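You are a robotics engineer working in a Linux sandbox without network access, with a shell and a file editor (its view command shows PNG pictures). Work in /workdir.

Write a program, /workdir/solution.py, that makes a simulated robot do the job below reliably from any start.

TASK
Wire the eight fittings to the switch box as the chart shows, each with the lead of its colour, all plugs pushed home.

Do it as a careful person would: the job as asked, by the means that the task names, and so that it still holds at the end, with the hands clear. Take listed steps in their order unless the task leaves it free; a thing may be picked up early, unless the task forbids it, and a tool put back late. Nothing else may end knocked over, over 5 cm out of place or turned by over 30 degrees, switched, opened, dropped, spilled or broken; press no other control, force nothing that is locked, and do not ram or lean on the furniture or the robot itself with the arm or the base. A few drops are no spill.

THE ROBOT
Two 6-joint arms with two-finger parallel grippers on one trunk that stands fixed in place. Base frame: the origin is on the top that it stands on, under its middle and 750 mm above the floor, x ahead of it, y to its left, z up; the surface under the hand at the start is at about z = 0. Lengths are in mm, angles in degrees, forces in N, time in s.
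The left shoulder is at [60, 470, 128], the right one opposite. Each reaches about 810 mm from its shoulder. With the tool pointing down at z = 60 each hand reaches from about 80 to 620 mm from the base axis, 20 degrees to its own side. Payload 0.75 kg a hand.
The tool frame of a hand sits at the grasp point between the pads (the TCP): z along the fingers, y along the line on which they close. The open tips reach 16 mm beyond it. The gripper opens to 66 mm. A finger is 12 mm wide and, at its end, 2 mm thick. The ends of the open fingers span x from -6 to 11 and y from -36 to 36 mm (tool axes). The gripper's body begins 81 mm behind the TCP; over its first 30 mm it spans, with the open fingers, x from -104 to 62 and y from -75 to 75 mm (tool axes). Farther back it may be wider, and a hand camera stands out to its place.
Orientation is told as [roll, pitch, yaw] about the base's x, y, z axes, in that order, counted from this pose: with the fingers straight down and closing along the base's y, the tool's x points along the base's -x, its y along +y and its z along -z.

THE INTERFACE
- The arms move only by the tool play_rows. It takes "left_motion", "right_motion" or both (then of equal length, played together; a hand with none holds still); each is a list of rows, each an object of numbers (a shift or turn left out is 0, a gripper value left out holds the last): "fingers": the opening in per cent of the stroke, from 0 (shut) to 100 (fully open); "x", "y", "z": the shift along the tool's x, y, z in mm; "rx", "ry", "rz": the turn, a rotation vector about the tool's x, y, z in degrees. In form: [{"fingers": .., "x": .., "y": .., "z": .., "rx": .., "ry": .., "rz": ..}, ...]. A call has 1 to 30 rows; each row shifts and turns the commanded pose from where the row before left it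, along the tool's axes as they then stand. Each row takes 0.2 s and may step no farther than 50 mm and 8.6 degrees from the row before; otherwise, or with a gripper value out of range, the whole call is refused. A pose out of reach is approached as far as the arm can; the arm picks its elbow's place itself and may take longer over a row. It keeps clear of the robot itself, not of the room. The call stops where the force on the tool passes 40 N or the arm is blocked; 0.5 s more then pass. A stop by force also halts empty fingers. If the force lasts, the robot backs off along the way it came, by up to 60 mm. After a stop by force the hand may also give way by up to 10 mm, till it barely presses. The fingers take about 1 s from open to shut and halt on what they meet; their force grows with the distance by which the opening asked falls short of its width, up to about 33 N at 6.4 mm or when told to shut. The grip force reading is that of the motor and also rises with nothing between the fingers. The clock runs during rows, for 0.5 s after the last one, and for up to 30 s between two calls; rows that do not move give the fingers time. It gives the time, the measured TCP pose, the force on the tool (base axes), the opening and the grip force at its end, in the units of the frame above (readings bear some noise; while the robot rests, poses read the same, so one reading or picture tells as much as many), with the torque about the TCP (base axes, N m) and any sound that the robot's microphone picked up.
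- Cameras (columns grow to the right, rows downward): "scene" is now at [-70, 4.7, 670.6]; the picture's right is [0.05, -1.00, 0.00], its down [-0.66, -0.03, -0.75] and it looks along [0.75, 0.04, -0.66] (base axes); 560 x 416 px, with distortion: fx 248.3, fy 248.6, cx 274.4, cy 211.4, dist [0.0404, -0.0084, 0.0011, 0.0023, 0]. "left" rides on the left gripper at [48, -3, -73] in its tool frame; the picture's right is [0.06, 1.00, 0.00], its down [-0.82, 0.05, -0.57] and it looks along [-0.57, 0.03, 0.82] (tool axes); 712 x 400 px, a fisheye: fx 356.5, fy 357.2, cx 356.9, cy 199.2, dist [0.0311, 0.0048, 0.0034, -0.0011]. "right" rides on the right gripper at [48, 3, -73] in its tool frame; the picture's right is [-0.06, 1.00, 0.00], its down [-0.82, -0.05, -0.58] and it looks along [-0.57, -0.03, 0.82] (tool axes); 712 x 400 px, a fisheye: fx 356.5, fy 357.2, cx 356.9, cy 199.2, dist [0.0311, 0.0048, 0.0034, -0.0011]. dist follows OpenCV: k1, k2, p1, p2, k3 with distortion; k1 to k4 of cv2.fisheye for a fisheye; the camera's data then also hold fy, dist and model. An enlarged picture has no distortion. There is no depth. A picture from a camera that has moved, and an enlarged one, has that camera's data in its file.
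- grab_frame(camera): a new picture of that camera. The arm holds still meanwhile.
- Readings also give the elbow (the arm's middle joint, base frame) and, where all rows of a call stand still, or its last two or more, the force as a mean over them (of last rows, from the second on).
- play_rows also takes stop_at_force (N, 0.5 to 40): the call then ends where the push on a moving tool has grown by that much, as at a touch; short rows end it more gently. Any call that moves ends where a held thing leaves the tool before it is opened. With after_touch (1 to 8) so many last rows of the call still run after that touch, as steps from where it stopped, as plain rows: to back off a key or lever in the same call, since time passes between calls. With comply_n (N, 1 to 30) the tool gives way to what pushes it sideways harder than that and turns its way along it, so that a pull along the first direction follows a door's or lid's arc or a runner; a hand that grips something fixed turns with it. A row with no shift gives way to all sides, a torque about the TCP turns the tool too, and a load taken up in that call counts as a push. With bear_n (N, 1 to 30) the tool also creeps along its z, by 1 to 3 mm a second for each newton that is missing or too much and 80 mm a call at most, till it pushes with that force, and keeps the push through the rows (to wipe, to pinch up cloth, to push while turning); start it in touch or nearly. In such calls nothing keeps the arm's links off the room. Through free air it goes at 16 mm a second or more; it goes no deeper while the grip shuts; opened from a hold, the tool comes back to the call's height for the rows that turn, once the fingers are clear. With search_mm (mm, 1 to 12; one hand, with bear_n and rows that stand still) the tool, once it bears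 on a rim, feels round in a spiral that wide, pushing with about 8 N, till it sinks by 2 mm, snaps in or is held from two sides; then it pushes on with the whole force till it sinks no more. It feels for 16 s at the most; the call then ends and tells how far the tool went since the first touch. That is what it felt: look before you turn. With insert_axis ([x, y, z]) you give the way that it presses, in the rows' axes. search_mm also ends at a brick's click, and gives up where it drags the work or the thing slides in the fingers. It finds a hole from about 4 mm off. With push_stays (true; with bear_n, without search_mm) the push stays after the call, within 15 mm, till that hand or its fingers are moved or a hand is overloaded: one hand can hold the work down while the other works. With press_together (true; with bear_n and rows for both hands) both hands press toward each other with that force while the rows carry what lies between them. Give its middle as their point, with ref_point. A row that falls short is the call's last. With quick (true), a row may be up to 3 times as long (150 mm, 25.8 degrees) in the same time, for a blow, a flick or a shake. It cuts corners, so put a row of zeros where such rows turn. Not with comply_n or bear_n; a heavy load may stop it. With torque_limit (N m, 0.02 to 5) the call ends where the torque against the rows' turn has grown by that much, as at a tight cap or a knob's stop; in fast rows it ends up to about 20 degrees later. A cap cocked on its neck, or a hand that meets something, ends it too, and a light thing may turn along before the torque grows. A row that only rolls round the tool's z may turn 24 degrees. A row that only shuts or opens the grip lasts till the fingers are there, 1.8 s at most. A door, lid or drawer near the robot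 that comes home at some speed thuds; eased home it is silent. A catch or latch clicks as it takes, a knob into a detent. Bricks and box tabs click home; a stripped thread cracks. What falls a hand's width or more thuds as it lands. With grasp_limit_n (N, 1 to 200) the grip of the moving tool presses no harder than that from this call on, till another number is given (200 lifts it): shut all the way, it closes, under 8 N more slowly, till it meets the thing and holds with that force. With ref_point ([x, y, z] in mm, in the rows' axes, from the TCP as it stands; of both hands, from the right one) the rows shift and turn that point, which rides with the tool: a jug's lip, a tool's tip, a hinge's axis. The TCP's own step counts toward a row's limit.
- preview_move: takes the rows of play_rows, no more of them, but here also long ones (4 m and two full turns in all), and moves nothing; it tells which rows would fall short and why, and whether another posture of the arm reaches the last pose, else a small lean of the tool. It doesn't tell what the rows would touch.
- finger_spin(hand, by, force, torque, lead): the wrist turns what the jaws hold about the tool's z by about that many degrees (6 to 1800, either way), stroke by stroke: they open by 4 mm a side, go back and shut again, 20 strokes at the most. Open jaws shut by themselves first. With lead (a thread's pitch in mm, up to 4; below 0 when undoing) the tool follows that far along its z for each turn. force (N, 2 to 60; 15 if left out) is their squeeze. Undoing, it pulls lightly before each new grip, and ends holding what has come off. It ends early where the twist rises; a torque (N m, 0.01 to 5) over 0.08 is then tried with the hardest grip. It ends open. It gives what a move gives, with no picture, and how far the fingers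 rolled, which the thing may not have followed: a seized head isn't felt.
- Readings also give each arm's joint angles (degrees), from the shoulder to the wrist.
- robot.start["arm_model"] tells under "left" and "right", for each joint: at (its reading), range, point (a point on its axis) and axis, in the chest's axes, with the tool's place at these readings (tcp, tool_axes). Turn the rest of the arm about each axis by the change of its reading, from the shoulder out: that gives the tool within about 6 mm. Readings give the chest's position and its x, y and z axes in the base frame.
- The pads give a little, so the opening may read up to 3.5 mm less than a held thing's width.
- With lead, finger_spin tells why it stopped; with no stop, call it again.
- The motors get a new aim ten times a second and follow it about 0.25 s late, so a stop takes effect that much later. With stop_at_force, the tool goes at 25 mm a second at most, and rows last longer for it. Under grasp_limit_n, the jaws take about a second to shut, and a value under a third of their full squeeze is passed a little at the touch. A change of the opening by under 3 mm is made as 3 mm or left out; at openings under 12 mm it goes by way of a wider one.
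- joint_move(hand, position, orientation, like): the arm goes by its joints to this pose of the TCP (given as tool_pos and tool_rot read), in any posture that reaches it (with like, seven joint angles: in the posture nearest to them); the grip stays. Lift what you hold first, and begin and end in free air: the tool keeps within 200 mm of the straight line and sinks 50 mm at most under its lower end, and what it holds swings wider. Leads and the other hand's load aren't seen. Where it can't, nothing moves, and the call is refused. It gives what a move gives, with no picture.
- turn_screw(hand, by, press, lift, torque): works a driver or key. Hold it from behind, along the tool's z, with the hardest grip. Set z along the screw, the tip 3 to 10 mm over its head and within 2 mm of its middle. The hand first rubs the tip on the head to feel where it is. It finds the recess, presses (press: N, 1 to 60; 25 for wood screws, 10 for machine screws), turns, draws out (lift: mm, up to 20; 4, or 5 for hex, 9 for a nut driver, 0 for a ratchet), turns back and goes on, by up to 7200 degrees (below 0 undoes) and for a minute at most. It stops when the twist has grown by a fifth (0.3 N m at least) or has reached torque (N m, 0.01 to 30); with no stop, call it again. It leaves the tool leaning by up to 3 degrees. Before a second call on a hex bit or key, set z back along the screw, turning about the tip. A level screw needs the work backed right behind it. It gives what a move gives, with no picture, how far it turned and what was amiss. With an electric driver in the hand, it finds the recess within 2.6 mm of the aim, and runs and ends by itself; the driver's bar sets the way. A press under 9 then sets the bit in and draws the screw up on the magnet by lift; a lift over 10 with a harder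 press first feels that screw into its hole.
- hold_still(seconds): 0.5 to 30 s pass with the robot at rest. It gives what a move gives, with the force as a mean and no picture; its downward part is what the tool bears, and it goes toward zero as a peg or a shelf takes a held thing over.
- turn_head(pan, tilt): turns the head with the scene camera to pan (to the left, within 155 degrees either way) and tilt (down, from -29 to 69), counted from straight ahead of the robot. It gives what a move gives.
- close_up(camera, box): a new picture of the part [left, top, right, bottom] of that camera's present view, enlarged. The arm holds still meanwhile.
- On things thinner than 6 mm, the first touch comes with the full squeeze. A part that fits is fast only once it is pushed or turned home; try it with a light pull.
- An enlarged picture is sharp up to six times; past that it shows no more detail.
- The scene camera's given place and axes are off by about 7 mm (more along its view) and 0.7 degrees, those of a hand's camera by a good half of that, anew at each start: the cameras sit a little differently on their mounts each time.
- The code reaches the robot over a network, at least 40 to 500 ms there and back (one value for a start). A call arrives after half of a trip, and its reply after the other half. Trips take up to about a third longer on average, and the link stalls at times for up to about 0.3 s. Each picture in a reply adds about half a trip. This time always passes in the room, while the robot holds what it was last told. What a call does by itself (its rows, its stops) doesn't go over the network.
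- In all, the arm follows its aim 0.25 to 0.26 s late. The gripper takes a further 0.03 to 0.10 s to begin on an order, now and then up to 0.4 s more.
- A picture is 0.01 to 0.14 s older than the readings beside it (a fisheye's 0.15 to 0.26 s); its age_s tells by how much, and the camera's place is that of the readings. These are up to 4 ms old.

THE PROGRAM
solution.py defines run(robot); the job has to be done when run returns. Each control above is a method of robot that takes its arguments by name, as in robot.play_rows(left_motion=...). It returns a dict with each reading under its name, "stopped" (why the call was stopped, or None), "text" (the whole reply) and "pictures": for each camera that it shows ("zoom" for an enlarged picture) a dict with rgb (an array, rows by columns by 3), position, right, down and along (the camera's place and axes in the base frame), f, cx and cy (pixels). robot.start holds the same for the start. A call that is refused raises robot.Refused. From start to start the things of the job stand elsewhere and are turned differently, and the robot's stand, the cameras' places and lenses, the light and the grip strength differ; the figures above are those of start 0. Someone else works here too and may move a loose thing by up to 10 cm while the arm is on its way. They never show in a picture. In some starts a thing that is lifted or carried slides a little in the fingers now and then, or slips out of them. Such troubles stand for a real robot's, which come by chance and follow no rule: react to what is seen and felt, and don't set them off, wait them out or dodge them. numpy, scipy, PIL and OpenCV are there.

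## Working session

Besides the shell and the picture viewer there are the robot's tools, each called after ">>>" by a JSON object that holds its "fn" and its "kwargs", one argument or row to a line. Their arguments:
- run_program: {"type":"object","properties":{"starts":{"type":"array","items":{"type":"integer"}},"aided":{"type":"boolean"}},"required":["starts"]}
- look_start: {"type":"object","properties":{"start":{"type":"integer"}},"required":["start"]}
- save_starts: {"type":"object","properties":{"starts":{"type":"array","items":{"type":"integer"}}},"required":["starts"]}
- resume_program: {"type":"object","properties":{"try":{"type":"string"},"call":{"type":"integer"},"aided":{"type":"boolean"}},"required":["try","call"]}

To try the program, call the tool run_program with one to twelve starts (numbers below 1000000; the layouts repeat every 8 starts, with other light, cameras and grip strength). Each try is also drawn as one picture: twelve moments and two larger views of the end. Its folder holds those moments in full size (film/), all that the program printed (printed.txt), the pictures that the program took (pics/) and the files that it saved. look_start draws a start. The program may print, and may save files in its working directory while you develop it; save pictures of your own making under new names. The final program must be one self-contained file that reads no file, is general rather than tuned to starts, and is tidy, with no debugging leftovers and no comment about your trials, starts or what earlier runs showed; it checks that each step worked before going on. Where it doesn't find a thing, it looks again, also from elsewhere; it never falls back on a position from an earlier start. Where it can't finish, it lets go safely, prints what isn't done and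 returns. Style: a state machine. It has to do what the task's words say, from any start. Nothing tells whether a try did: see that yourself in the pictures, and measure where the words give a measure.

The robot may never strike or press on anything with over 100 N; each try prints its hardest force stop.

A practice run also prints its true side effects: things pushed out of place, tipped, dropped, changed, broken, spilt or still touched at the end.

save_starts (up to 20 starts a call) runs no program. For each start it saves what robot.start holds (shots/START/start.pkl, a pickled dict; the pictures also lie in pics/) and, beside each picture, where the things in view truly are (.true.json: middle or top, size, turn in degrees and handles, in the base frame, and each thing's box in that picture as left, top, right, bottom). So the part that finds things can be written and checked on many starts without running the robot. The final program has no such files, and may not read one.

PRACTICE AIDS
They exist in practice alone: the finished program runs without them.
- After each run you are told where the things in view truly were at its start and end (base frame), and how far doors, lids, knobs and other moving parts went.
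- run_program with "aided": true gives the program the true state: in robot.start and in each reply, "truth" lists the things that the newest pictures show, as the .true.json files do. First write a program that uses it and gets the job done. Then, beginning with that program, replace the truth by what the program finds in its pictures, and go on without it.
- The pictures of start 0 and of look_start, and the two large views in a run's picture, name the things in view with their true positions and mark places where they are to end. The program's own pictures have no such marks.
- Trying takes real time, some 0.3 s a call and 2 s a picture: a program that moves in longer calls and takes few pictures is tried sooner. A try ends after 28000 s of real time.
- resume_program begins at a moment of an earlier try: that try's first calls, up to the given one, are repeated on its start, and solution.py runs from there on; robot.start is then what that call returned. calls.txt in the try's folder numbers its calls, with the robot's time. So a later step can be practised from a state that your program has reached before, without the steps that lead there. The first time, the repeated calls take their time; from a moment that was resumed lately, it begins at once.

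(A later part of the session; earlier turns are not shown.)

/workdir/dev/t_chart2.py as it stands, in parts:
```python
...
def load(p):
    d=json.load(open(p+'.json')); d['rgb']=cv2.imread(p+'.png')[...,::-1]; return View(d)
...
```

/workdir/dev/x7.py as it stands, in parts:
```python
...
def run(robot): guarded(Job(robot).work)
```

>>> {"fn": "run_program", "kwargs": {
  "starts": [1,2,3,5],
  "aided": true
}}

```text
start 1: the program ran to its end; ended at 4665 s after 1983 calls; force stops 0; side effects: none; picture: runs/024_start1/film.png
truly, at the start (base frame, mm): grey lead middle [495.0, -306.0, 21.0]; grey plug middle [512.0, -217.0, 31.0], turned -90.0 degrees; grey plug middle [478.0, -217.0, 31.0], turned -90.0 degrees; orange lead middle [355.0, -306.0, 21.0]; orange plug middle [372.0, -217.0, 31.0], turned -90.0 degrees; orange plug middle [338.0, -217.0, 31.0], turned -90.0 degrees; purple lead middle [565.0, -306.0, 21.0]; purple plug middle [582.0, -217.0, 31.0], turned -90.0 degrees; purple plug middle [548.0, -217.0, 31.0], turned -90.0 degrees; brown lead middle [425.0, -306.0, 21.0]; brown plug middle [442.0, -217.0, 31.0], turned -90.0 degrees; brown plug middle [408.0, -217.0, 31.0], turned -90.0 degrees; white lead middle [425.0, 356.0, 21.0]; white plug middle [443.0, 267.0, 31.0], turned 90.0 degrees; white plug middle [407.0, 267.0, 31.0], turned 90.0 degrees; red lead middle [565.0, 356.0, 21.0]
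truly, at the end (base frame, mm): grey lead middle [457.0, -116.0, 45.0]; grey plug middle [549.0, -7.0, 43.0], turned -97.0 degrees; grey plug middle [346.0, -81.0, 44.0], turned -95.0 degrees; orange lead middle [468.0, -91.0, 44.0]; orange plug middle [414.0, -81.0, 43.0], turned -118.0 degrees; orange plug middle [488.0, -7.0, 43.0], turned -113.0 degrees; purple lead middle [410.0, -111.0, 47.0]; purple plug middle [370.0, -8.0, 43.0], turned -88.0 degrees; purple plug middle [488.0, -81.0, 44.0], turned -82.0 degrees; brown lead middle [481.0, -123.0, 47.0]; brown plug middle [558.0, -81.0, 44.0], turned -82.0 degrees; brown plug middle [431.0, -7.0, 43.0], turned -80.0 degrees; white lead middle [412.0, 172.0, 41.0]; white plug middle [487.0, 57.0, 43.0], turned 113.0 degrees; white plug middle [345.0, 131.0, 43.0], turned 108.0 degrees; red lead middle [493.0, 185.0, 55.0]
carry: dropped
carry: dropped
carry: dropped
search: the red plug for RADIO is not to be found
solution.py:1590: UserWarning: Gimbal lock detected. Setting third angle to zero since it is not possible to uniquely determine all angles.
  try: after(r,*a,**k)
grasp: the fingers did not close on the red plug for RADIO
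grasp: the fingers did not close on the red plug for RADIO
grasp: the fingers did not close on the red plug for RADIO
grasp: the left arm cannot reach that far
grasp: the left arm cannot reach that far
carry: dropped
search: the grey plug for BOW LIGHT is not to be found
not done: the red plug for RADIO is not home

start 2: the program ran to its end; ended at 2764 s after 1481 calls; force stops 0; side effects: none; picture: runs/024_start2/film.png
truly, at the start (base frame, mm): grey lead middle [516.0, -280.0, 21.0]; grey plug middle [529.0, -190.0, 31.0], turned -87.0 degrees; grey plug middle [494.0, -192.0, 31.0], turned -87.0 degrees; orange lead middle [376.0, -286.0, 21.0]; orange plug middle [389.0, -196.0, 31.0], turned -87.0 degrees; orange plug middle [354.0, -198.0, 31.0], turned -87.0 degrees; purple lead middle [586.0, -277.0, 21.0]; purple plug middle [599.0, -187.0, 31.0], turned -87.0 degrees; purple plug middle [564.0, -188.0, 31.0], turned -87.0 degrees; brown lead middle [446.0, -283.0, 21.0]; brown plug middle [459.0, -193.0, 31.0], turned -87.0 degrees; brown plug middle [424.0, -195.0, 31.0], turned -87.0 degrees; white lead middle [415.0, 378.0, 21.0]; white plug middle [437.0, 289.0, 31.0], turned 93.0 degrees; white plug middle [402.0, 288.0, 31.0], turned 93.0 degrees; red lead middle [555.0, 385.0, 21.0]
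truly, at the end (base frame, mm): grey lead middle [464.0, -94.0, 44.0]; grey plug middle [557.0, 21.0, 44.0], turned -96.0 degrees; grey plug middle [357.0, -63.0, 44.0], turned -92.0 degrees; orange lead middle [478.0, -85.0, 43.0]; orange plug middle [425.0, -59.0, 43.0], turned -115.0 degrees; orange plug middle [495.0, 18.0, 43.0], turned -111.0 degrees; purple lead middle [426.0, -91.0, 48.0]; purple plug middle [378.0, 12.0, 43.0], turned -86.0 degrees; purple plug middle [500.0, -56.0, 43.0], turned -73.0 degrees; brown lead middle [482.0, -98.0, 40.0]; brown plug middle [567.0, -53.0, 44.0], turned -95.0 degrees; brown plug middle [438.0, 15.0, 44.0], turned -79.0 degrees; white lead middle [411.0, 193.0, 40.0]; white plug middle [492.0, 82.0, 44.0], turned 114.0 degrees; white plug middle [346.0, 149.0, 43.0], turned 112.0 degrees; red lead middle [486.0, 198.0, 45.0]
carry: dropped
grasp: the fingers did not close on the yellow plug for BLOWER
grasp: the fingers did not close on the yellow plug for BLOWER
carry: dropped
grasp: the left arm cannot reach that far
grasp: the left arm cannot reach that far
carry: dropped
carry: dropped
search: the grey plug for 7 is not to be found
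solution.py:1590: UserWarning: Gimbal lock detected. Setting third angle to zero since it is not possible to uniquely determine all angles.
  try: after(r,*a,**k)
carry: dropped

start 3: the program ran to its end; ended at 3513 s after 1749 calls; force stops 0; side effects: none; picture: runs/024_start3/film.png
truly, at the start (base frame, mm): grey lead middle [503.0, -299.0, 21.0]; grey plug middle [519.0, -209.0, 31.0], turned -89.0 degrees; grey plug middle [484.0, -210.0, 31.0], turned -89.0 degrees; orange lead middle [363.0, -301.0, 21.0]; orange plug middle [379.0, -212.0, 31.0], turned -89.0 degrees; orange plug middle [344.0, -212.0, 31.0], turned -89.0 degrees; purple lead middle [573.0, -298.0, 21.0]; purple plug middle [589.0, -208.0, 31.0], turned -89.0 degrees; purple plug middle [554.0, -209.0, 31.0], turned -89.0 degrees; brown lead middle [433.0, -300.0, 21.0]; brown plug middle [449.0, -211.0, 31.0], turned -89.0 degrees; brown plug middle [414.0, -211.0, 31.0], turned -89.0 degrees; white lead middle [421.0, 362.0, 21.0]; white plug middle [440.0, 272.0, 31.0], turned 91.0 degrees; white plug middle [405.0, 272.0, 31.0], turned 91.0 degrees; red lead middle [561.0, 364.0, 21.0]
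truly, at the end (base frame, mm): grey lead middle [461.0, -110.0, 43.0]; grey plug middle [552.0, 1.0, 43.0], turned -96.0 degrees; grey plug middle [350.0, -77.0, 44.0], turned -92.0 degrees; orange lead middle [468.0, -104.0, 43.0]; orange plug middle [418.0, -75.0, 43.0], turned -116.0 degrees; orange plug middle [490.0, 0.0, 44.0], turned -112.0 degrees; purple lead middle [419.0, -106.0, 49.0]; purple plug middle [373.0, -3.0, 44.0], turned -87.0 degrees; purple plug middle [493.0, -74.0, 44.0], turned -72.0 degrees; brown lead middle [477.0, -116.0, 40.0]; brown plug middle [560.0, -73.0, 44.0], turned -97.0 degrees; brown plug middle [433.0, -2.0, 43.0], turned -81.0 degrees; white lead middle [396.0, 119.0, 43.0]; white plug middle [347.0, 136.0, 43.0], turned 89.0 degrees; white plug middle [489.0, 64.0, 43.0], turned 109.0 degrees; red lead middle [485.0, 169.0, 65.0]
carry: dropped
grasp: the white plug for 6 cannot be taken as it lies
carry: dropped
grasp: the fingers did not close on the blue plug for CAMERA
grasp: the fingers did not close on the blue plug for 2
grasp: the blue plug for 2 cannot be taken as it lies
carry: dropped
carry: the red plug for 8 is not seen in the hand
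grasp: the fingers did not close on the red plug for 8
grasp: the fingers did not close on the red plug for 8
grasp: the fingers did not close on the red plug for 8
carry: dropped
carry: dropped

start 5: the program ran to its end; ended at 6127 s after 2741 calls; force stops 0; side effects: none; picture: runs/024_start5/film.png
truly, at the start (base frame, mm): grey lead middle [495.0, -306.0, 21.0]; grey plug middle [512.0, -217.0, 31.0], turned -90.0 degrees; grey plug middle [478.0, -217.0, 31.0], turned -90.0 degrees; orange lead middle [355.0, -306.0, 21.0]; orange plug middle [372.0, -217.0, 31.0], turned -90.0 degrees; orange plug middle [338.0, -217.0, 31.0], turned -90.0 degrees; purple lead middle [565.0, -306.0, 21.0]; purple plug middle [582.0, -217.0, 31.0], turned -90.0 degrees; purple plug middle [548.0, -217.0, 31.0], turned -90.0 degrees; brown lead middle [425.0, -306.0, 21.0]; brown plug middle [442.0, -217.0, 31.0], turned -90.0 degrees; brown plug middle [408.0, -217.0, 31.0], turned -90.0 degrees; white lead middle [425.0, 356.0, 21.0]; white plug middle [443.0, 267.0, 31.0], turned 90.0 degrees; white plug middle [407.0, 267.0, 31.0], turned 90.0 degrees; red lead middle [565.0, 356.0, 21.0]
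truly, at the end (base frame, mm): grey lead middle [456.0, -117.0, 46.0]; grey plug middle [549.0, -7.0, 43.0], turned -104.0 degrees; grey plug middle [347.0, -81.0, 44.0], turned -91.0 degrees; orange lead middle [463.0, -5.0, 49.0]; orange plug middle [487.0, -7.0, 43.0], turned -113.0 degrees; orange plug middle [411.0, -73.0, 43.0], turned 159.0 degrees; purple lead middle [416.0, -112.0, 47.0]; purple plug middle [371.0, -7.0, 44.0], turned -84.0 degrees; purple plug middle [489.0, -81.0, 43.0], turned -74.0 degrees; brown lead middle [481.0, -123.0, 48.0]; brown plug middle [558.0, -81.0, 44.0], turned -81.0 degrees; brown plug middle [431.0, -7.0, 43.0], turned -80.0 degrees; white lead middle [412.0, 171.0, 40.0]; white plug middle [487.0, 57.0, 44.0], turned 116.0 degrees; white plug middle [345.0, 131.0, 43.0], turned 107.0 degrees; red lead middle [503.0, 159.0, 72.0]
carry: dropped
carry: dropped
carry: dropped
carry: dropped
grasp: the right arm cannot reach that far
grasp: the right arm cannot reach that far
grasp: the right arm cannot reach that far
grasp: the right arm cannot reach that far
grasp: the right arm cannot reach that far
grasp: the right arm cannot reach that far
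grasp: the right hand was stopped on its way
locate: the right arm cannot reach that far
carry: the right arm cannot reach that far
carry: dropped
search: the orange plug for HORN is not to be found
stand: the orange plug for HORN is not seen in the hand
grasp: the orange plug for HORN cannot be taken as it lies
carry: the left arm cannot reach that far
lift: the orange plug for 5 is not seen in the hand
search: the red plug for RADIO is not to be found
```

```bash
cd /workdir; cat > dev/drops.py <<'E'
import subprocess,sys,re
for d in sys.argv[1:]:
    out=subprocess.run(['python3','dev/brief.py',d],capture_output=True,text=True).stdout.split('\n')
    for l in out:
        if l.startswith('==') or 'None' in l or 'DROP' in l or 'TROUBLE' in l or 'TOW' in l or 'RAIL' in l or 'SWEEP' in l or l.startswith('inspect'):
            l=re.sub(r' +',' ',l); l=re.sub(r'#(\d+) (0\.\d+) z\S+ l\S+ b\S+( COL\S+)?(?= #| TRUTH False)',r'\2',l); l=re.sub(r'( TRUTH False (\[\[.*?\]\]|\[\]))',' F',l); l=re.sub(r'\[\d+\] ?S\[.*?\]\[\]',' S0',l)
            print(l[:int(sys.argv[0] and 420)])
E
python3 dev/drops.py runs/024_start2 runs/024_start3
```

```text
== runs/024_start2
148.7 YELLOW (1, 5) BLOWER L #29 0.98 z25 l0 b90 c1.2 t-20 DROP 0.0 [ 55. 228. 91.] TROUBLE dropped
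173.6 YELLOW None BLOWER L #32 0.78 z30 l58 b82 COL0.44BROWN TRUTH True [ 76. 223. 36.] [] c51.2 t-80 TROUBLE the fingers did not close on the yellow plug for BLOWER
198.6 YELLOW None BLOWER L #34 0.81 z30 l61 b83 COL0.32ORANGE TRUTH True [ 74. 223. 36.] [] c52.2 t-80 TROUBLE the fingers did not close on the yellow plug for BLOWER
228.1 YELLOW None BLOWER L #36 0.79 z32 l61 b82 COL0.56BROWN TRUTH True [ 73. 222. 37.] [] c48.8 t-70 (#37 lift moved 1mm 15deg) e70 RAIL(1, 5) l10 z39.6/l12 k0.7 z25.9/l7
422.6 BLUE (1, 0) 2 L #64 0.88 z25 l1 b17 c2.7 t-30 DROP 0.1 [-118. 202. 117.] TROUBLE dropped
447.2 BLUE None 2 L #67 0.79 z19 l60 b25 TRUTH True [-123. 208. 25.] [] c36.6 t0 TROUBLE the left arm cannot reach that far
472.4 BLUE None 2 L #69 0.74 z19 l60 b24 TRUTH True [-123. 208. 25.] [] c36.3 t0 TROUBLE the left arm cannot reach that far
498.5 BLUE None 2 L #71 0.71 z20 l60 b25 TRUTH True [-124. 208. 26.] [] c36.4 t0 (#72 lift moved 4mm 10deg) e14/87 RAIL(1, 0) l0 z38.7 k0.9 z24.3
695.9 BROWN (-1, 3) BILGE PUMP R #99 0.91 z24 l0 b-90 c4.7 t-30 DROP 0.5 [ 35. -173. 94.] TROUBLE dropped
724.7 BROWN None BILGE PUMP R #102 0.82 z41 l60 b-82 TRUTH True [ 62. -179. 47.] [[61, -182, 43], [-45, -236, 30]] c35.9 t-60 e-90/-66 RAIL(-1, 3) l10 z41.0/l10 k1.5 z26.6/l7 (#106 stand 0.67) z26.5/l6 (#107 stand 0.67)
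928.5 GREY (-1, 5) 7 R #131 0.89 z25 l0 b-169 c5.4 t-40 DROP 0.4 [ 67. -149. 116.] TROUBLE dropped
959.1 GREY None 7 R 0.38 0.45 F
search 976.5 GREY None 7 R [136]S[66-14935][([17,-164,35]),([95,-179,35]),([29,-77,35])] 0.41 0.43 F 0.36 0.31 F [143]S[125-12535][([113,-109,35]),([43,-152,35]),([95,-42,35])] 0.45 0.41 F 0.40 0.37 F [150]S[0-12535][([-36,-159,35]),([27,-83,35]),([20,-164,35])] 0.54 0.60 F 0.39 0.47 F [157]S[125-25035][([102,-148,35]),([95,-179,35]),([123,-165,35])] 0.32 0.34 F 0.40 0.34 F [164]S[0-25035][([42,-160,35]),([-36,-166,3
1987.3 GREY BOW LIGHT BOW LIGHT R #262 0.91 z37 l2 b-94 c0.0 t0 !! 1999.6 None ['heard: pop'] P-2 TOW e-94 k0.4 P14 z40.6 * P16 z36.4 z37.2
2063.3 GREY None 7 R 0.15 0.13 F
search 2080.3 GREY None 7 R [273]S[-40-32035][([-109,-290,35]),([-90,-241,35]),([-92,-382,35])] 0.42 0.35 F 0.60 0.60 F [280]S[0-37535][([98,-305,35]),([-84,-427,35]),([-18,-428,35])] 0.22 0.33 F 0.39 0.30 F [287]S[0-25035][([41,-157,35]),([-39,-167,35]),([18,-168,35])] 0.46 0.40 F 0.52 0.48 F [294]S[-125-37535][([-157,-310,35]),([-155,-389,35]),([-174,-335,35])] 0.42 0.29 F 0.69 #300 0.72 z16 l109 b102 TRUTH True [-
2292.2 GREY None 7 R #302 0.80 z15 l109 b101 TRUTH True [-160. -387. 11.] [[-154, -377, 10], [-114, -104, 42]] c45.3 t60 e-166/-93 RAIL(-1, 4) l20 z38.3/l20 k1.3 z26.8/l18 e-146/-93 RAIL(-1, 3) l20 z40.7/l20 k1.2 z28.4/l20 e-146/-93 RAIL(-1, 5) l10 z37.2/l10 k1.5 z25.9/l10
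2550.2 PURPLE (-1, 6) SOUNDER R #339 0.94 z24 l0 b-90 c1.5 t-20 DROP 0.9 [ 34. -115. 94.] TROUBLE dropped
2577.1 PURPLE None SOUNDER R 0.65 #343 0.84 z44 l51 b-123 TRUTH True [ 55. -129. 51.] [[119, -230, 31], [49, -128, 48]] c5.6 t-40 e-70 k0.5 P8 z41.7 * P13 z36.6 z36.7
inspect 36.8 36.8 37.7 36.2 36.4 36.7 36.6 36.7 36.6 37.4 37.0 37.0 37.0 36.9 37.4 36.8 end 2757.9
== runs/024_start3
120.8 WHITE (1, 3) 6 L 0.98 #21 0.77 z26 l15 b162 c0.6 t-15 DROP 0.8 [ 21. 63. 116.] TROUBLE dropped
153.9 WHITE None 6 L #24 0.75 z22 l33 b-114 TRUTH True [-3. 72. 32.] [[-25, 68, 29], [-135, 96, 42]] noway TROUBLE the white plug for 6 cannot be taken as it lies
172.1 WHITE STERN LIGHT STERN LIGHT L #25 0.91 z38 l0 b110 c0.0 t0 P-10 !! 188.9 None ['heard: pop'] P-2 TOW e110 k2.1 k1.3 P10 z41.2/l3 * P17 z36.8/l3 z36.2/l3
255.4 WHITE None 6 L 0.16 0.13 F
search 274.9 WHITE None 6 L [37]S[-4032035][([-129,330,35]),([33,269,35]),([58,320,35])] 0.33 0.26 F 0.32 0.42 F [44]S[037535][([60,363,35]),([35,414,35]),([115,362,35])] 0.37 0.36 F 0.42 0.22 F [51]S[025035][([-22,162,35]),([-17,115,35]),([80,188,35])] 0.55 0.49 F 0.53 0.41 F [58]S[-12537535][([-138,305,35]),([-101,415,35]),([-137,275,35])] 0.30 0.31 F 0.41 0.37 F [65]S[-12525035][([-192,265,35]),([-140,318,35]),([-
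538.8 WHITE STERN LIGHT 6 L #69 0.92 z37 l3 b109 COL0.14GREY c0.6 t-15 P-10 !! 572.3 None ['heard: pop'] P-1 e111 k1.0 P7 z41.1 * P16 z36.5 z36.5
611.5 WHITE None STERN LIGHT L #77 0.79 z10 l93 b-54 COL0.19GREY TRUTH True [-185. 261. 9.] [[-201, 246, 8], [6, 20, 43]] c38.6 t-70 e-6/114 RAIL(1, 3) l10 z39.3/l10 k1.0 z27.6/l9 (#81 stand 0.56) z28.1/l3 (#82 stand 0.58)
844.2 BLUE (1, 1) CAMERA L #108 0.95 z25 l0 b90 c0.0 t0 DROP 0.7 [ -6. 139. 92.] TROUBLE dropped
871.4 BLUE None CAMERA L #111 0.91 z22 l24 b79 TRUTH True [ -2. 129. 33.] [] c10.4 t10 TROUBLE the fingers did not close on the blue plug for CAMERA
899.9 BLUE None CAMERA L #113 0.82 z22 l25 b-108 TRUTH True [ -2. 128. 33.] [] c6.3 t20 (#115 lift 0.71) e90/66 RAIL(1, 1) l0 z38.0 (#118 stand 0.71) z38.0 (#119 stand 0.71) k0.6 z27.9 (#120 stand 0.71) z28.0
1020.3 BLUE (1, 0) 2 L 0.17 0.16 0.16 #134 0.86 z33 l125 b-32 TRUTH True [-105. 261. 26.] [] c42.5 t70 TROUBLE the fingers did not close on the blue plug for 2
1073.7 BLUE None 2 L #136 0.88 z33 l129 b-32 TRUTH True [-106. 259. 25.] [] noway TROUBLE the blue plug for 2 cannot be taken as it lies
1095.3 BLUE CAMERA CAMERA L #137 0.94 z37 l0 b62 c0.1 t0 !! 1114.2 None ['heard: pop'] P-1 TOW e62 k1.6 k0.6 P10 z41.3 * P17 z36.4 z36.7
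1188.3 BLUE None 2 L 0.07 0.10 F
search 1207.8 BLUE None 2 L [149]S[-4032035][([-78,277,35]),([91,303,35]),([-36,254,35])] #151 0.89 z19 l90 b-35 TRUTH True [-76. 268. 19.] []
1229.0 BLUE None 2 L #153 0.92 z20 l90 b-35 TRUTH True [-76. 268. 20.] [] c42.6 t-80 e166/87 RAIL(1, 5) l10 z39.2/l10 k0.2 z25.8/l9 z25.8/l9
1406.4 RED (1, 7) 8 L #175 0.90 z25 l1 b165 c2.2 t-25 DROP 0.5 [103. 119. 118.] TROUBLE dropped
1440.4 RED None 8 L #178 0.90 z36 l22 b128 TRUTH True [ 87. 137. 47.] [] c3.4 t-30 !! 1471.3 None ['heard: pop'] TROUBLE the red plug for 8 is not seen in the hand
1476.5 RED None 8 L 0.33 0.35 F
search 1495.1 RED None 8 L [184]S[872535][([8,56,35]),([52,60,35]),([49,87,35])] #186 0.88 z43 l56 b77 COL0.36BROWN TRUTH True [ 1. 64. 49.] []
1516.2 RED None 8 L #188 0.89 z43 l56 b77 COL0.43BROWN TRUTH True [ 1. 64. 50.] [] c14.3 t-50 TROUBLE the fingers did not close on the red plug for 8
1559.3 RED None 8 L 0.67 #191 0.83 z43 l62 b74 TRUTH True [-5. 59. 49.] [] c27.6 t-60 TROUBLE the fingers did not close on the red plug for 8
1607.3 RED None 8 L #193 0.77 z44 l62 b75 COL0.59BROWN TRUTH True [-6. 59. 50.] [] c11.4 t-50 TROUBLE the fingers did not close on the red plug for 8
1642.6 RED None 8 L 0.48 0.47 F
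search 1663.0 RED None 8 L [197]S[-156235][([-8,53,35]),([5,148,35]),([-1,100,35])] #199 0.83 z43 l86 b66 TRUTH True [-11. 59. 44.] []
1685.4 RED None 8 L #201 0.82 z43 l86 b66 TRUTH True [-11. 59. 44.] [] c40.3 t-80 e14/105 RAIL(1, 0) l10 z40.5/l9 k1.5 z25.7/l6 (#205 stand 0.55) z25.3/l9
1946.6 GREY (-1, 4) BOW LIGHT R #234 0.96 z25 l0 b-90 c0.0 t0 DROP 0.1 [ 1. -220. 92.] TROUBLE dropped
1974.2 GREY None BOW LIGHT R #237 0.93 z25 l1 b-103 TRUTH True [ 5. -214. 37.] [[54, -249, 30], [7, -228, 30]] c0.0 t0 e-94 k0.9 P14 z40.2/l3 * P17 z36.1/l3 z36.3/l3
2144.9 ORANGE (-1, 0) 5 R 0.63 #260 0.82 z26 l8 b-27 c1.7 t-25 DROP 0.8 [ -4. -70. 115.] TROUBLE dropped
2183.9 ORANGE None 5 R 0.37 0.32 F
search 2201.8 ORANGE None 5 R [265]S[-3-6935][([-3,-110,35]),([-51,-106,35]),([49,-72,35])] #267 0.76 z22 l32 b55 TRUTH True [ -0. -115. 32.] [[-41, -113, 43], [1, -129, 30]]
2222.5 ORANGE None 5 R #269 0.85 z22 l31 b-131 TRUTH True [ -0. -115. 32.] [[-41, -113, 43], [1, -129, 30]] c40.2 t30 e-166/-112 RAIL(-1, 5) l0 z41.1 k2.0 z23.9
2532.5 YELLOW None BLOWER L 0.31 0.50 F
search 2557.3 YELLOW None BLOWER L [317]S[9710035][([58,97,35]),([66,148,35]),([114,139,35])] 0.51 0.46 F 0.32 0.40 F [324]S[12512535][([68,154,35]),([91,174,35]),([110,155,35])] 0.46 0.42 F 0.44 0.44 F [331]S[012535][([-51,169,35]),([-25,90,35]),([5,183,35])] 0.60 0.39 F 0.48 0.42 F [338]S[125035][([61,-83,35]),([120,79,35]),([103,-79,35])] 0.49 0.45 F 0.42 0.41 F [345]S[0035][([-14,67,35]),([-1,-108,35]),([-34,-106
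2995.7 YELLOW None BLOWER L #363 0.82 z20 l91 b-57 TRUTH True [ 24. 337. 19.] [] c37.7 t-80 e166/66 RAIL(1, 3) l10 z40.5/l10 k0.8 z25.8/l8
search 3099.4 YELLOW None BLOWER L [374]S[-1623735][([-53,268,35]),([-23,170,35]),([-17,124,35])] 0.65 #377 0.79 z21 l90 b19 TRUTH True [-53. 265. 21.] []
3135.0 YELLOW None BLOWER L 0.64 0.69 F
search 3164.2 YELLOW None BLOWER L [381]S[-6125735][([-56,269,35]),([-17,185,35]),([-76,162,35])] #383 0.78 z20 l90 b-30 TRUTH True [-53. 265. 20.] []
3187.1 YELLOW None BLOWER L 0.61 #386 0.80 z21 l90 b-7 TRUTH True [-53. 265. 21.] [] c7.4 t-50 (#387 lift 0.52) (#388 lift 0.54) (#389 carry 0.55) (#390 carry 0.50) (#390 carry moved 9mm 2deg) e166/66 RAIL(1, 4) l0 z42.2/l5 (#391 stand 0.61) z42.2/l4 (#392 stand 0.59) z39.4 (#393 stand 0.62) z39.4 (#394 stand 0.68) k1.1 z27.1/l7 (#395 stand 0.58) z25.9 (#396 stand 0.61)
3378.3 YELLOW BLOWER BLOWER L 0.96 #415 0.92 z40 l3 b103 c2.1 t-20 !! 3403.8 None ['heard: pop'] P-1 e74/66 k0.2 P12 z40.7 * P16 z36.2 z36.9
inspect 36.8 36.5 37.3 36.5 36.4 36.4 36.7 36.5 37.0 36.8 37.4 36.8 37.0 37.8(#311 0.41) COL1.08WHITE 42.4(#312 0.26) COL1.04WHITE 47.6(#313 0.24) COL1.05WHITE 36.8 36.9 36.8 37.6 COL0.14GREY 36.9 36.9 36.8 36.7 36.5 36.6 36.7 36.8 36.5 36.8 36.3 36.6 end 3507.2
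```

```bash
cd /workdir && python3 dev/drops.py runs/024_start1 runs/024_start5 | grep -v '^search' | cut -c1-330; grep -c '^search' runs/024_*/log.txt; ls -la runs/024_*/log.pkl
```

```text
== runs/024_start1
129.6 WHITE (1, 3) 6 L 0.97 #20 0.91 z26 l13 b162 COL0.21GREY c0.6 t-15 !! 156.2 stopped in row 3 (left hand): the held thing left the tool; the commanded pose is now the measured on DROP -0.1 [-15. 230. 59.] TROUBLE dropped
161.8 WHITE None 6 L #23 0.93 z27 l17 b171 TRUTH True [-15. 232. 38.] [[-25, 240, 35], [-116, 110, 43]] c0.6 t-15 e111 k0.5 P14 z40.8 * P17 z36.2 z37.0
338.2 BLUE (1, 1) CAMERA L #47 0.98 z25 l0 b90 c0.0 t0 DROP 0.1 [-72. 216. 92.] TROUBLE dropped
364.9 BLUE None CAMERA L #50 0.89 z25 l1 b77 TRUTH True [-75. 214. 37.] [] c0.0 t0 e62 k0.4 P11 z41.3 * P16 z36.3 z36.7
532.5 RED (1, 7) 8 L #72 0.94 z24 l0 b165 c2.4 t-30 DROP 1.1 [ 91. 25. 116.] TROUBLE dropped
566.1 RED None 8 L 0.33 0.29 F
603.7 RED RADIO 8 L #80 0.98 z37 l0 b110 c2.4 t-30 P-11 !! 629.0 None ['heard: pop'] P-2 e104 k1.6 k2.2 k0.4 P8 z41.9 P16 * P14 z36.3 z36.7
698.0 RED None RADIO L 0.60 0.58 F
737.6 RED None RADIO L 0.62 0.66 F
1019.9 RED None RADIO L 0.65 0.65 F
1065.8 RED None RADIO L 0.63 0.66 F
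2141.1 RED 8 8 L #256 0.96 z37 l1 b105 c2.5 t-30 !! 2163.6 None ['heard: pop'] P-1 TOW e107 k2.8 k0.9 P11 z41.2 * P18 z36.2 z36.8
2253.1 RED None RADIO L #266 0.90 z19 l90 b-69 TRUTH True [-22. 344. 19.] [] c37.3 t-80 e166/114 RAIL(1, 7) l10 z40.6/l10 k0.9 z31.8/l9 e-6/114 RAIL(1, 4) l20 z40.8/l22 k0.1 z31.0 (#274 stand 0.64) z30.9/l15 e-6/114 RAIL(1, 5) l20 z41.2/l20 k0.9 z27.2/l8 (#279 stand 0.65) z27.3/l8 (#280 stand 0.68)
2366.1 RED (1, 5) RADIO L 0.30 0.23 0.21 #285 0.84 z32 l93 b-52 TRUTH True [ 65. 256. 31.] [] c34.1 t-90 TROUBLE the fingers did not close on the red plug for RADIO
2425.7 RED None RADIO L #287 0.87 z28 l79 b-88 TRUTH True [ 85. 255. 31.] [] c28.7 t-60 TROUBLE the fingers did not close on the red plug for RADIO
2464.6 RED None RADIO L #289 0.90 z19 l63 b-68 COL0.31BROWN TRUTH True [ 77. 267. 25.] [] c34.5 t-40 (#290 lift moved 4mm 11deg) e14/114 RAIL(1, 6) l0 z39.6 k1.1 z24.7
2527.7 RED (1, 6) RADIO L 0.21 0.25 0.16 #298 0.84 z31 l70 b-54 TRUTH True [ 99. 255. 35.] [] c10.5 t-40 TROUBLE the fingers did not close on the red plug for RADIO
2584.3 RED None RADIO L #300 0.86 z21 l72 b-47 COL0.50BROWN TRUTH True [102. 267. 24.] [] c36.4 t-60 e14/114 RAIL(1, 3) l0 z39.2 k0.9 z25.5 (#304 stand 0.62) z25.5 (#305 stand 0.65)
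2641.5 RED (1, 3) RADIO L 0.27 0.14 0.16 0.64 #311 0.75 z32 l83 b6 COL0.42BROWN TRUTH True [-19. 255. 34.] [] c28.0 t60 TROUBLE the left arm cannot reach that far
2707.9 RED None RADIO L #313 0.83 z32 l83 b6 COL0.30BROWN TRUTH True [-19. 255. 34.] [] c28.0 t60 TROUBLE the left arm cannot reach that far
2860.5 GREY (-1, 4) BOW LIGHT R #330 0.92 z25 l0 b-90 c0.0 t0 DROP 1.1 [-111. -100. 93.] TROUBLE dropped
2891.0 GREY None BOW LIGHT R 0.47 0.46 F
2980.7 GREY None BOW LIGHT R 0.62 0.68 F
4045.0 GREY (-1, 5) 7 R #450 0.89 z25 l0 b-167 c3.6 t-35 TOW (#453 carry moved 1mm 8deg) e-94 e-94 k0.4 P8 z41.7 * P15 z36.3 z36.4
4129.2 GREY None BOW LIGHT R 0.24 0.28 F
4173.4 GREY None BOW LIGHT R #465 0.71 z22 l77 b51 TRUTH True [ -99. -312. 25.] [[83, -23, 37], [-93, -303, 21]] c32.9 t60 e-14/-90 RAIL(-1, 5) l10 z39.3/l10 k0.9 z25.6/l10
4357.8 ORANGE (-1, 0) 5 R 0.68 #486 0.86 z27 l10 b-20 c1.3 t-20 (#487 lift moved 3mm 8deg) e-166/-112 RAIL(-1, 5) l0 z41.0 k0.7 z27.6
inspect 36.4 36.7 37.1 36.6 36.7 36.8 36.6 36.5 36.8 37.3 36.8 36.6 36.6 36.8 37.3 end 4658.6
== runs/024_start5
113.1 WHITE (1, 3) 6 L 0.96 #20 0.88 z26 l13 b162 c0.6 t-15 DROP -0.1 [-16. 233. 54.] TROUBLE dropped
146.4 WHITE None 6 L #23 0.94 z27 l16 b172 TRUTH True [-13. 232. 38.] [[-23, 231, 34], [-117, 104, 42]] c1.0 t-20 e111 k0.1 P10 z41.5 * P12 z36.5 z37.1
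324.9 BLUE (1, 1) CAMERA L #47 0.96 z25 l0 b90 c0.0 t0 DROP 0.0 [-79. 229. 92.] TROUBLE dropped
355.5 BLUE None CAMERA L #50 0.75 z29 l60 b83 COL0.38PURPLE TRUTH True [-57. 224. 35.] [] c7.3 t30 e90/66 RAIL(1, 1) l0 z38.1 k0.5 z25.1
598.8 RED (1, 7) 8 L #78 0.79 z25 l1 b165 c2.0 t-25 DROP 0.5 [104. 120. 117.] TROUBLE dropped
630.9 RED None 8 L 0.35 #82 0.82 z22 l18 b125 TRUTH True [ 73. 132. 33.] [] c10.6 t-50 e166/105 RAIL(1, 7) l0 z38.7 k1.3 z25.5
907.2 GREY (-1, 4) BOW LIGHT R #111 0.92 z25 l0 b-90 c0.0 t0 DROP 0.2 [ -12. -205. 91.] TROUBLE dropped
937.9 GREY None BOW LIGHT R #114 0.83 z20 l54 b-92 TRUTH True [ -27. -204. 27.] [[61, -246, 32], [-14, -216, 25]] c7.8 t10 TROUBLE the right arm cannot reach that far
962.7 GREY None BOW LIGHT R #116 0.80 z20 l54 b-91 TRUTH True [ -27. -204. 27.] [[61, -246, 32], [-14, -217, 25]] c7.1 t10 TROUBLE the right arm cannot reach that far
989.6 GREY None BOW LIGHT R #118 0.81 z21 l55 b-92 TRUTH True [ -27. -204. 28.] [[61, -246, 32], [-14, -217, 25]] c6.4 t10 TROUBLE the right arm cannot reach that far
1018.7 GREY None BOW LIGHT R #120 0.71 z21 l55 b-92 TRUTH True [ -27. -204. 28.] [[61, -246, 32], [-14, -217, 25]] c6.5 t10 TROUBLE the right arm cannot reach that far
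1048.1 GREY None BOW LIGHT R #122 0.80 z20 l55 b-92 TRUTH True [ -27. -204. 27.] [[61, -246, 32], [-14, -217, 25]] c7.0 t10 TROUBLE the right arm cannot reach that far
1077.5 GREY None BOW LIGHT R #124 0.82 z20 l54 b-92 TRUTH True [ -27. -204. 27.] [[61, -247, 32], [-14, -217, 25]] c7.1 t10 TROUBLE the right arm cannot reach that far
1104.8 GREY None BOW LIGHT R #126 0.83 z20 l54 b-91 TRUTH True [ -27. -204. 27.] [[60, -247, 32], [-14, -217, 25]] c8.1 t10 !! 1142.9 stopped in row 20 (right hand): the arm was blocked (hand on something outside); the commanded pose TROUBLE the right hand was stopped on its way
1148.3 GREY None BOW LIGHT R TROUBLE the right arm cannot reach that far
1154.1 GREY None BOW LIGHT R #128 0.80 z20 l53 b-90 TRUTH True [ -26. -206. 27.] [[60, -246, 32], [-13, -219, 25]] c7.6 t10 (#129 lift 0.55) (#129 lift moved 9mm 2deg) (#130 lift 0.54) (#130 lift moved 7mm 8deg) TROUBLE the right arm cannot reach that far
1219.1 GREY None BOW LIGHT R #132 0.89 z23 l9 b-91 TRUTH True [ -9. -213. 35.] [[60, -246, 32], [1, -225, 30]] c0.0 t0 (#134 carry 0.68) (#134 carry moved 7mm 13deg) (#135 carry moved 8mm 14deg) e-94 e-90 RAIL(-1, 4) l0 z38.8 k0.1 z26.9
1560.3 ORANGE (-1, 0) 5 R #172 0.81 z26 l6 b-15 c1.3 t-20 DROP 0.9 [ 13. -44. 113.] TROUBLE dropped
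1595.3 ORANGE None 5 R 0.30 0.31 F
1634.8 ORANGE HORN 5 R #180 0.97 z38 l3 b-106 c1.3 t-20 P-10 !! 1662.6 None ['heard: pop'] P-2 e-113 k0.6 P10 z41.4 * P12 z36.6 z36.8
1698.7 ORANGE None HORN R 0.55 0.44 F
2925.4 ORANGE 5 5 L #316 0.89 z37 l0 b-71 c3.9 t-30 P-9 !! 2954.8 None ['heard: pop'] P-1 TOW e-154/-112 RAIL(1, 6) l10 z42.1/l10 k0.8 z26.1/l9
3026.1 ORANGE (1, 6) 5 L #322 0.95 z25 l3 b164 c25.3 t-10 e166/-112 RAIL(1, 7) l0 z40.7 k1.6 z26.6
3075.9 ORANGE (1, 7) 5 L #327 0.96 z26 l3 b133 c28.9 t0 e166/-112 RAIL(1, 5) l0 z38.0 k0.4 z24.4
3187.7 ORANGE None HORN L 0.06 0.04 F
3231.4 ORANGE None HORN L #346 0.73 z31 l101 b-95 COL0.71GREY TRUTH True [ 26. 257. 29.] [[28, -35, 44], [21, 248, 27]] c43.7 t70 (#347 lift 0.67) (#347 lift moved 5mm 4deg) (#348 lift 0.63) (#348 lift moved 5mm 3deg) (#349 carry 0.58) (#350 carry 0.57) e-5/-114 RAIL(1, 4) l20 z40.3/l23 (#351 stand 0.59) z40.5/l23 (#352 stand 0.
3310.3 ORANGE None HORN L #358 0.84 z49 l172 b-58 TRUTH True [ 22. 230. 37.] [[28, -34, 44], [24, 222, 41]] noway TROUBLE the orange plug for HORN cannot be taken as it lies
3335.2 ORANGE 5 5 L #359 0.97 z37 l1 b-88 c3.9 t-30 !! 3353.0 None ['heard: pop'] P-2 TOW e-110 k2.1 k0.4 P12 z40.9 P20 P22 P23 z39.6/l4 P-1 e-113 SWEEP k1.0 P10 z41.5 * P16 z36.6 z37.1
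3537.1 ORANGE None HORN L 0.05 0.04 F
3583.3 ORANGE None HORN L #386 0.84 z32 l90 b-81 TRUTH True [ 19. 242. 32.] [[27, -35, 43], [24, 234, 31]] c39.1 t40 (#387 lift moved 6mm 2deg) e146/-114 RAIL(1, 5) l0 z38.6 k0.3 z25.0
3716.7 ORANGE None HORN L #401 0.88 z32 l80 b-142 TRUTH True [ 41. 247. 34.] [[27, -34, 44], [38, 237, 30]] c13.9 t40 (#402 lift moved 5mm 4deg) !! 3757.0 None ['heard: pop'] e-58/-114 k1.0 P10 z41.4/l4 P15 P19 P21 z40.5/l7 P-1 e54/-114 RAIL(1, 2) l10 z40.2/l10 k1.5 z26.7/l15
3833.3 ORANGE (1, 2) HORN L 0.21 0.22 0.21 0.68 #416 0.73 z32 l91 b-111 TRUTH True [-37. 232. 31.] [[32, -32, 45], [-33, 229, 38]] c32.1 t50 (#417 lift 0.65) (#417 lift moved 9mm 3deg) (#418 lift 0.61) (#418 lift moved 8mm 4deg) TROUBLE the left arm cannot reach that far
3913.0 ORANGE None HORN L 0.64 #421 0.78 z31 l90 b-112 TRUTH True [-27. 242. 31.] [[32, -32, 45], [-24, 237, 37]] c29.5 t40 (#422 lift moved 5mm 6deg) (#423 carry moved 2mm 8deg) e14/-114 RAIL(1, 3) l0 e14/-114 RAIL(1, 3) l0 z42.5 k0.9 z32.0/l4 e-174/-114 RAIL(1, 6) l0 z39.0 k0.4 z26.4
4152.6 PURPLE (-1, 7) 1 R #446 0.94 z25 l1 b-162 c0.3 t-10 e-88 k2.4 k0.4 P7 z40.9 P17 P18 P20 z38.5 P-2 e-88 SWEEP k0.4 P10 z41.2 * P16 z36.2 z37.1
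4355.0 ORANGE 5 5 R 0.97 #474 0.96 z39 l0 b-49 c4.3 t-35 !! 4383.3 None ['heard: pop'] P-2 (#475 lift 0.44) (#475 lift moved 5mm 11deg) (#476 lift 0.45) (#476 lift moved 5mm 11deg) TROUBLE the orange plug for 5 is not seen in the hand
4443.9 RED None RADIO L 0.40 0.38 F
5528.2 RED 8 8 L #604 0.96 z38 l2 b-176 c3.2 t-30 !! 5548.0 None ['heard: pop'] P-0 TOW e110 k0.7 P12 z41.3 * P14 z36.6 z37.2
5618.2 RED None RADIO L 0.33 0.42 F
5737.1 RED None RADIO L #627 0.86 z19 l67 b19 COL0.50BROWN TRUTH True [-68. 293. 24.] [] c14.6 t-40 e62/114 k0.7 P8 z41.3 * P14 z35.6 z37.0
5904.1 ORANGE None 5 R 0.32 #656 0.86 z43 l60 b-33 TRUTH True [ 31. -39. 49.] [[48, -44, 44], [-39, -103, 43]] c31.3 t50 e-14/-112 RAIL(-1, 0) l10 z42.6/l10 k0.5 z24.8/l11
inspect 36.7 36.5 37.4 37.0 36.7 37.1 37.0 38.0 38.7 37.7 36.9 37.1 37.5 37.4 37.5 37.4 44.1(#484 0.29) COL0.88YELLOW 47.1(#485 0.28) COL0.72BROWN 47.2(#486 0.22) COL0.97GREY 37.1 37.0 37.1 37.0 37.6 37.4 37.0 37.2 36.9 36.5 38.0 37.6 36.7 36.3 36.7 36.9 42.2(#651 0.46) 41.0(#652 0.34) 40.9(#653 0.28) 36.7 36.6 36.7 36.6 37.5 36
runs/024_start1/log.txt:8
runs/024_start2/log.txt:2
runs/024_start3/log.txt:8
runs/024_start5/log.txt:7
-rw-r--r-- 1 agent agent 571655472 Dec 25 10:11 runs/024_start1/log.pkl
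-rw-r--r-- 1 agent agent 346714426 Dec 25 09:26 runs/024_start2/log.pkl
-rw-r--r-- 1 agent agent 403212900 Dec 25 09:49 runs/024_start3/log.pkl
-rw-r--r-- 1 agent agent 667497936 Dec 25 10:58 runs/024_start5/log.pkl
```

```bash
cd /workdir && df -h . | tail -1; du -sh runs; grep -B3 'did not close' runs/024_*/log.txt | grep -E 'grip' | cut -c1-150; python3 - <<'E'
import pickle,numpy as np
s=pickle.load(open('shots/4/start.pkl','rb'))
print(np.array(s['arm_model']['left']['range']).tolist())
E
grep -A7 -m1 '^locate t 937' runs/024_start5/log.txt | cut -c1-170;  grep -B12 -m1 'arm was blocked' runs/024_start5/log.txt | cut -c1-170
```

```text
/dev/vda        252G  9.5G   72G  12% /
7.9G	runs
runs/024_start1/log.txt-    grip t 2420.1 [ 63.5 256.6  45.1] [-55.1   7.4  37.9] F [0.1, 0.7, 1.1] w 0.0 0.0
runs/024_start1/log.txt-    grip t 2459.0 [ 93.9 257.8  40. ] [-49.1   9.2 -22.8] F [-0.7, 0.7, 0.1] w 0.0 0.0
runs/024_start1/log.txt-    grip t 2578.7 [108.5 262.5  49.2] [-56.9   7.5 -10.8] F [-0.6, -0.5, 1.2] w 0.0 0.0
runs/024_start2/log.txt-    grip t 193.7 [ 85.6 214.2  60.5] [ 38.5 -25.2   1. ] F [0.8, -0.2, 1.8] w 0.0 0.0
runs/024_start2/log.txt-    grip t 222.9 [ 85.9 215.9  60. ] [ 39.1 -22.1   1.4] F [-0.1, 0.6, 3.0] w 0.0 0.0
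runs/024_start3/log.txt-    grip t 894.2 [ -7.7 120.8  52.1] [  14.2   30.7 -113.7] F [-1.8, 0.1, 7.6] w 0.0 0.0
runs/024_start3/log.txt-    grip t 1068.1 [-93.8 273.5  40.5] [  -2.9  -57.5 -127.9] F [1.2, 1.4, 2.0] w 0.0 0.0
runs/024_start3/log.txt-    grip t 1553.8 [ 0.4 57.6 72.4] [-41.6  -4.3 -48.7] F [0.6, -0.3, 0.7] w 0.0 0.0
runs/024_start3/log.txt-    grip t 1601.8 [-1.3 55.5 69.5] [-44.4  -7.2 -43.2] F [0.2, 0.3, 0.1] w 0.0 0.0
runs/024_start3/log.txt-    grip t 1637.1 [ 4.7 63.7 61.1] [-45.8  -0.6 -48.4] F [2.5, 0.0, 4.3] w 0.0 0.0
[[-175.0, 175.0], [-104.0, 70.0], [0.0, 0.0], [2.0, 178.0], [-175.0, 175.0], [-105.0, 126.0], [-175.0, 175.0]]
locate t 937.9 GREY None -> BOW LIGHT right
    [113] marks 12 corr [ 0.1  0.2  0.3  0.  -0.1 -0. ]
    [114] marks 9 corr [-0.2  0.6  0.   0.1 -0.   0. ]
    [114] plug 0.83 [ -17.  -205.2   19.8] [-46.3   4.7] loose lean 54 boot -92 col 0.11 
    TRUTH True [ -27. -204.   27.] [[61, -246, 32], [-14, -216, 25]]
grasp t 944.3
    way right 7.8 [ 0. 10. 30.] h 19
    trim t 957.3 [ -37.8 -206.4   59.5] [ 44.3 -22.2 -65.1] F [-0.4, -0.8, -0.6] w 28.0 1.4
    grip t 1102.4 [ -36.6 -207.4   61.3] [ 44.4 -22.5 -63.8] F [1.1, -0.4, 0.8] w 28.0 28.0
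plan t 1104.8
    way right 7.1 [ 0. 10. 30.] h 19
    way left none
locate t 1104.8 GREY None -> BOW LIGHT right
    [125] marks 16 corr [-0.3  0.  -0.2 -0.   0.   0.1]
    [126] marks 8 corr [ 0.3 -0.1  0.2  0.  -0.  -0.1]
    [126] plug 0.83 [ -17.  -204.9   19.7] [-46.4   4.5] loose lean 54 boot -91 col 0.16 
    TRUTH True [ -27. -204.   27.] [[60, -247, 32], [-14, -217, 25]]
grasp t 1115.2
    way right 8.1 [ 0. 10. -0.] h 19
    trim t 1131.3 [ -35.  -206.7   85.9] [ 42.  -23.3 -47.6] F [0.0, 0.4, 1.1] w 28.0 1.5
    !! 1142.9 stopped in row 20 (right hand): the arm was blocked (hand on something outside); the commanded pose is now the measured one ['stopped in row 20 (right hand)
```

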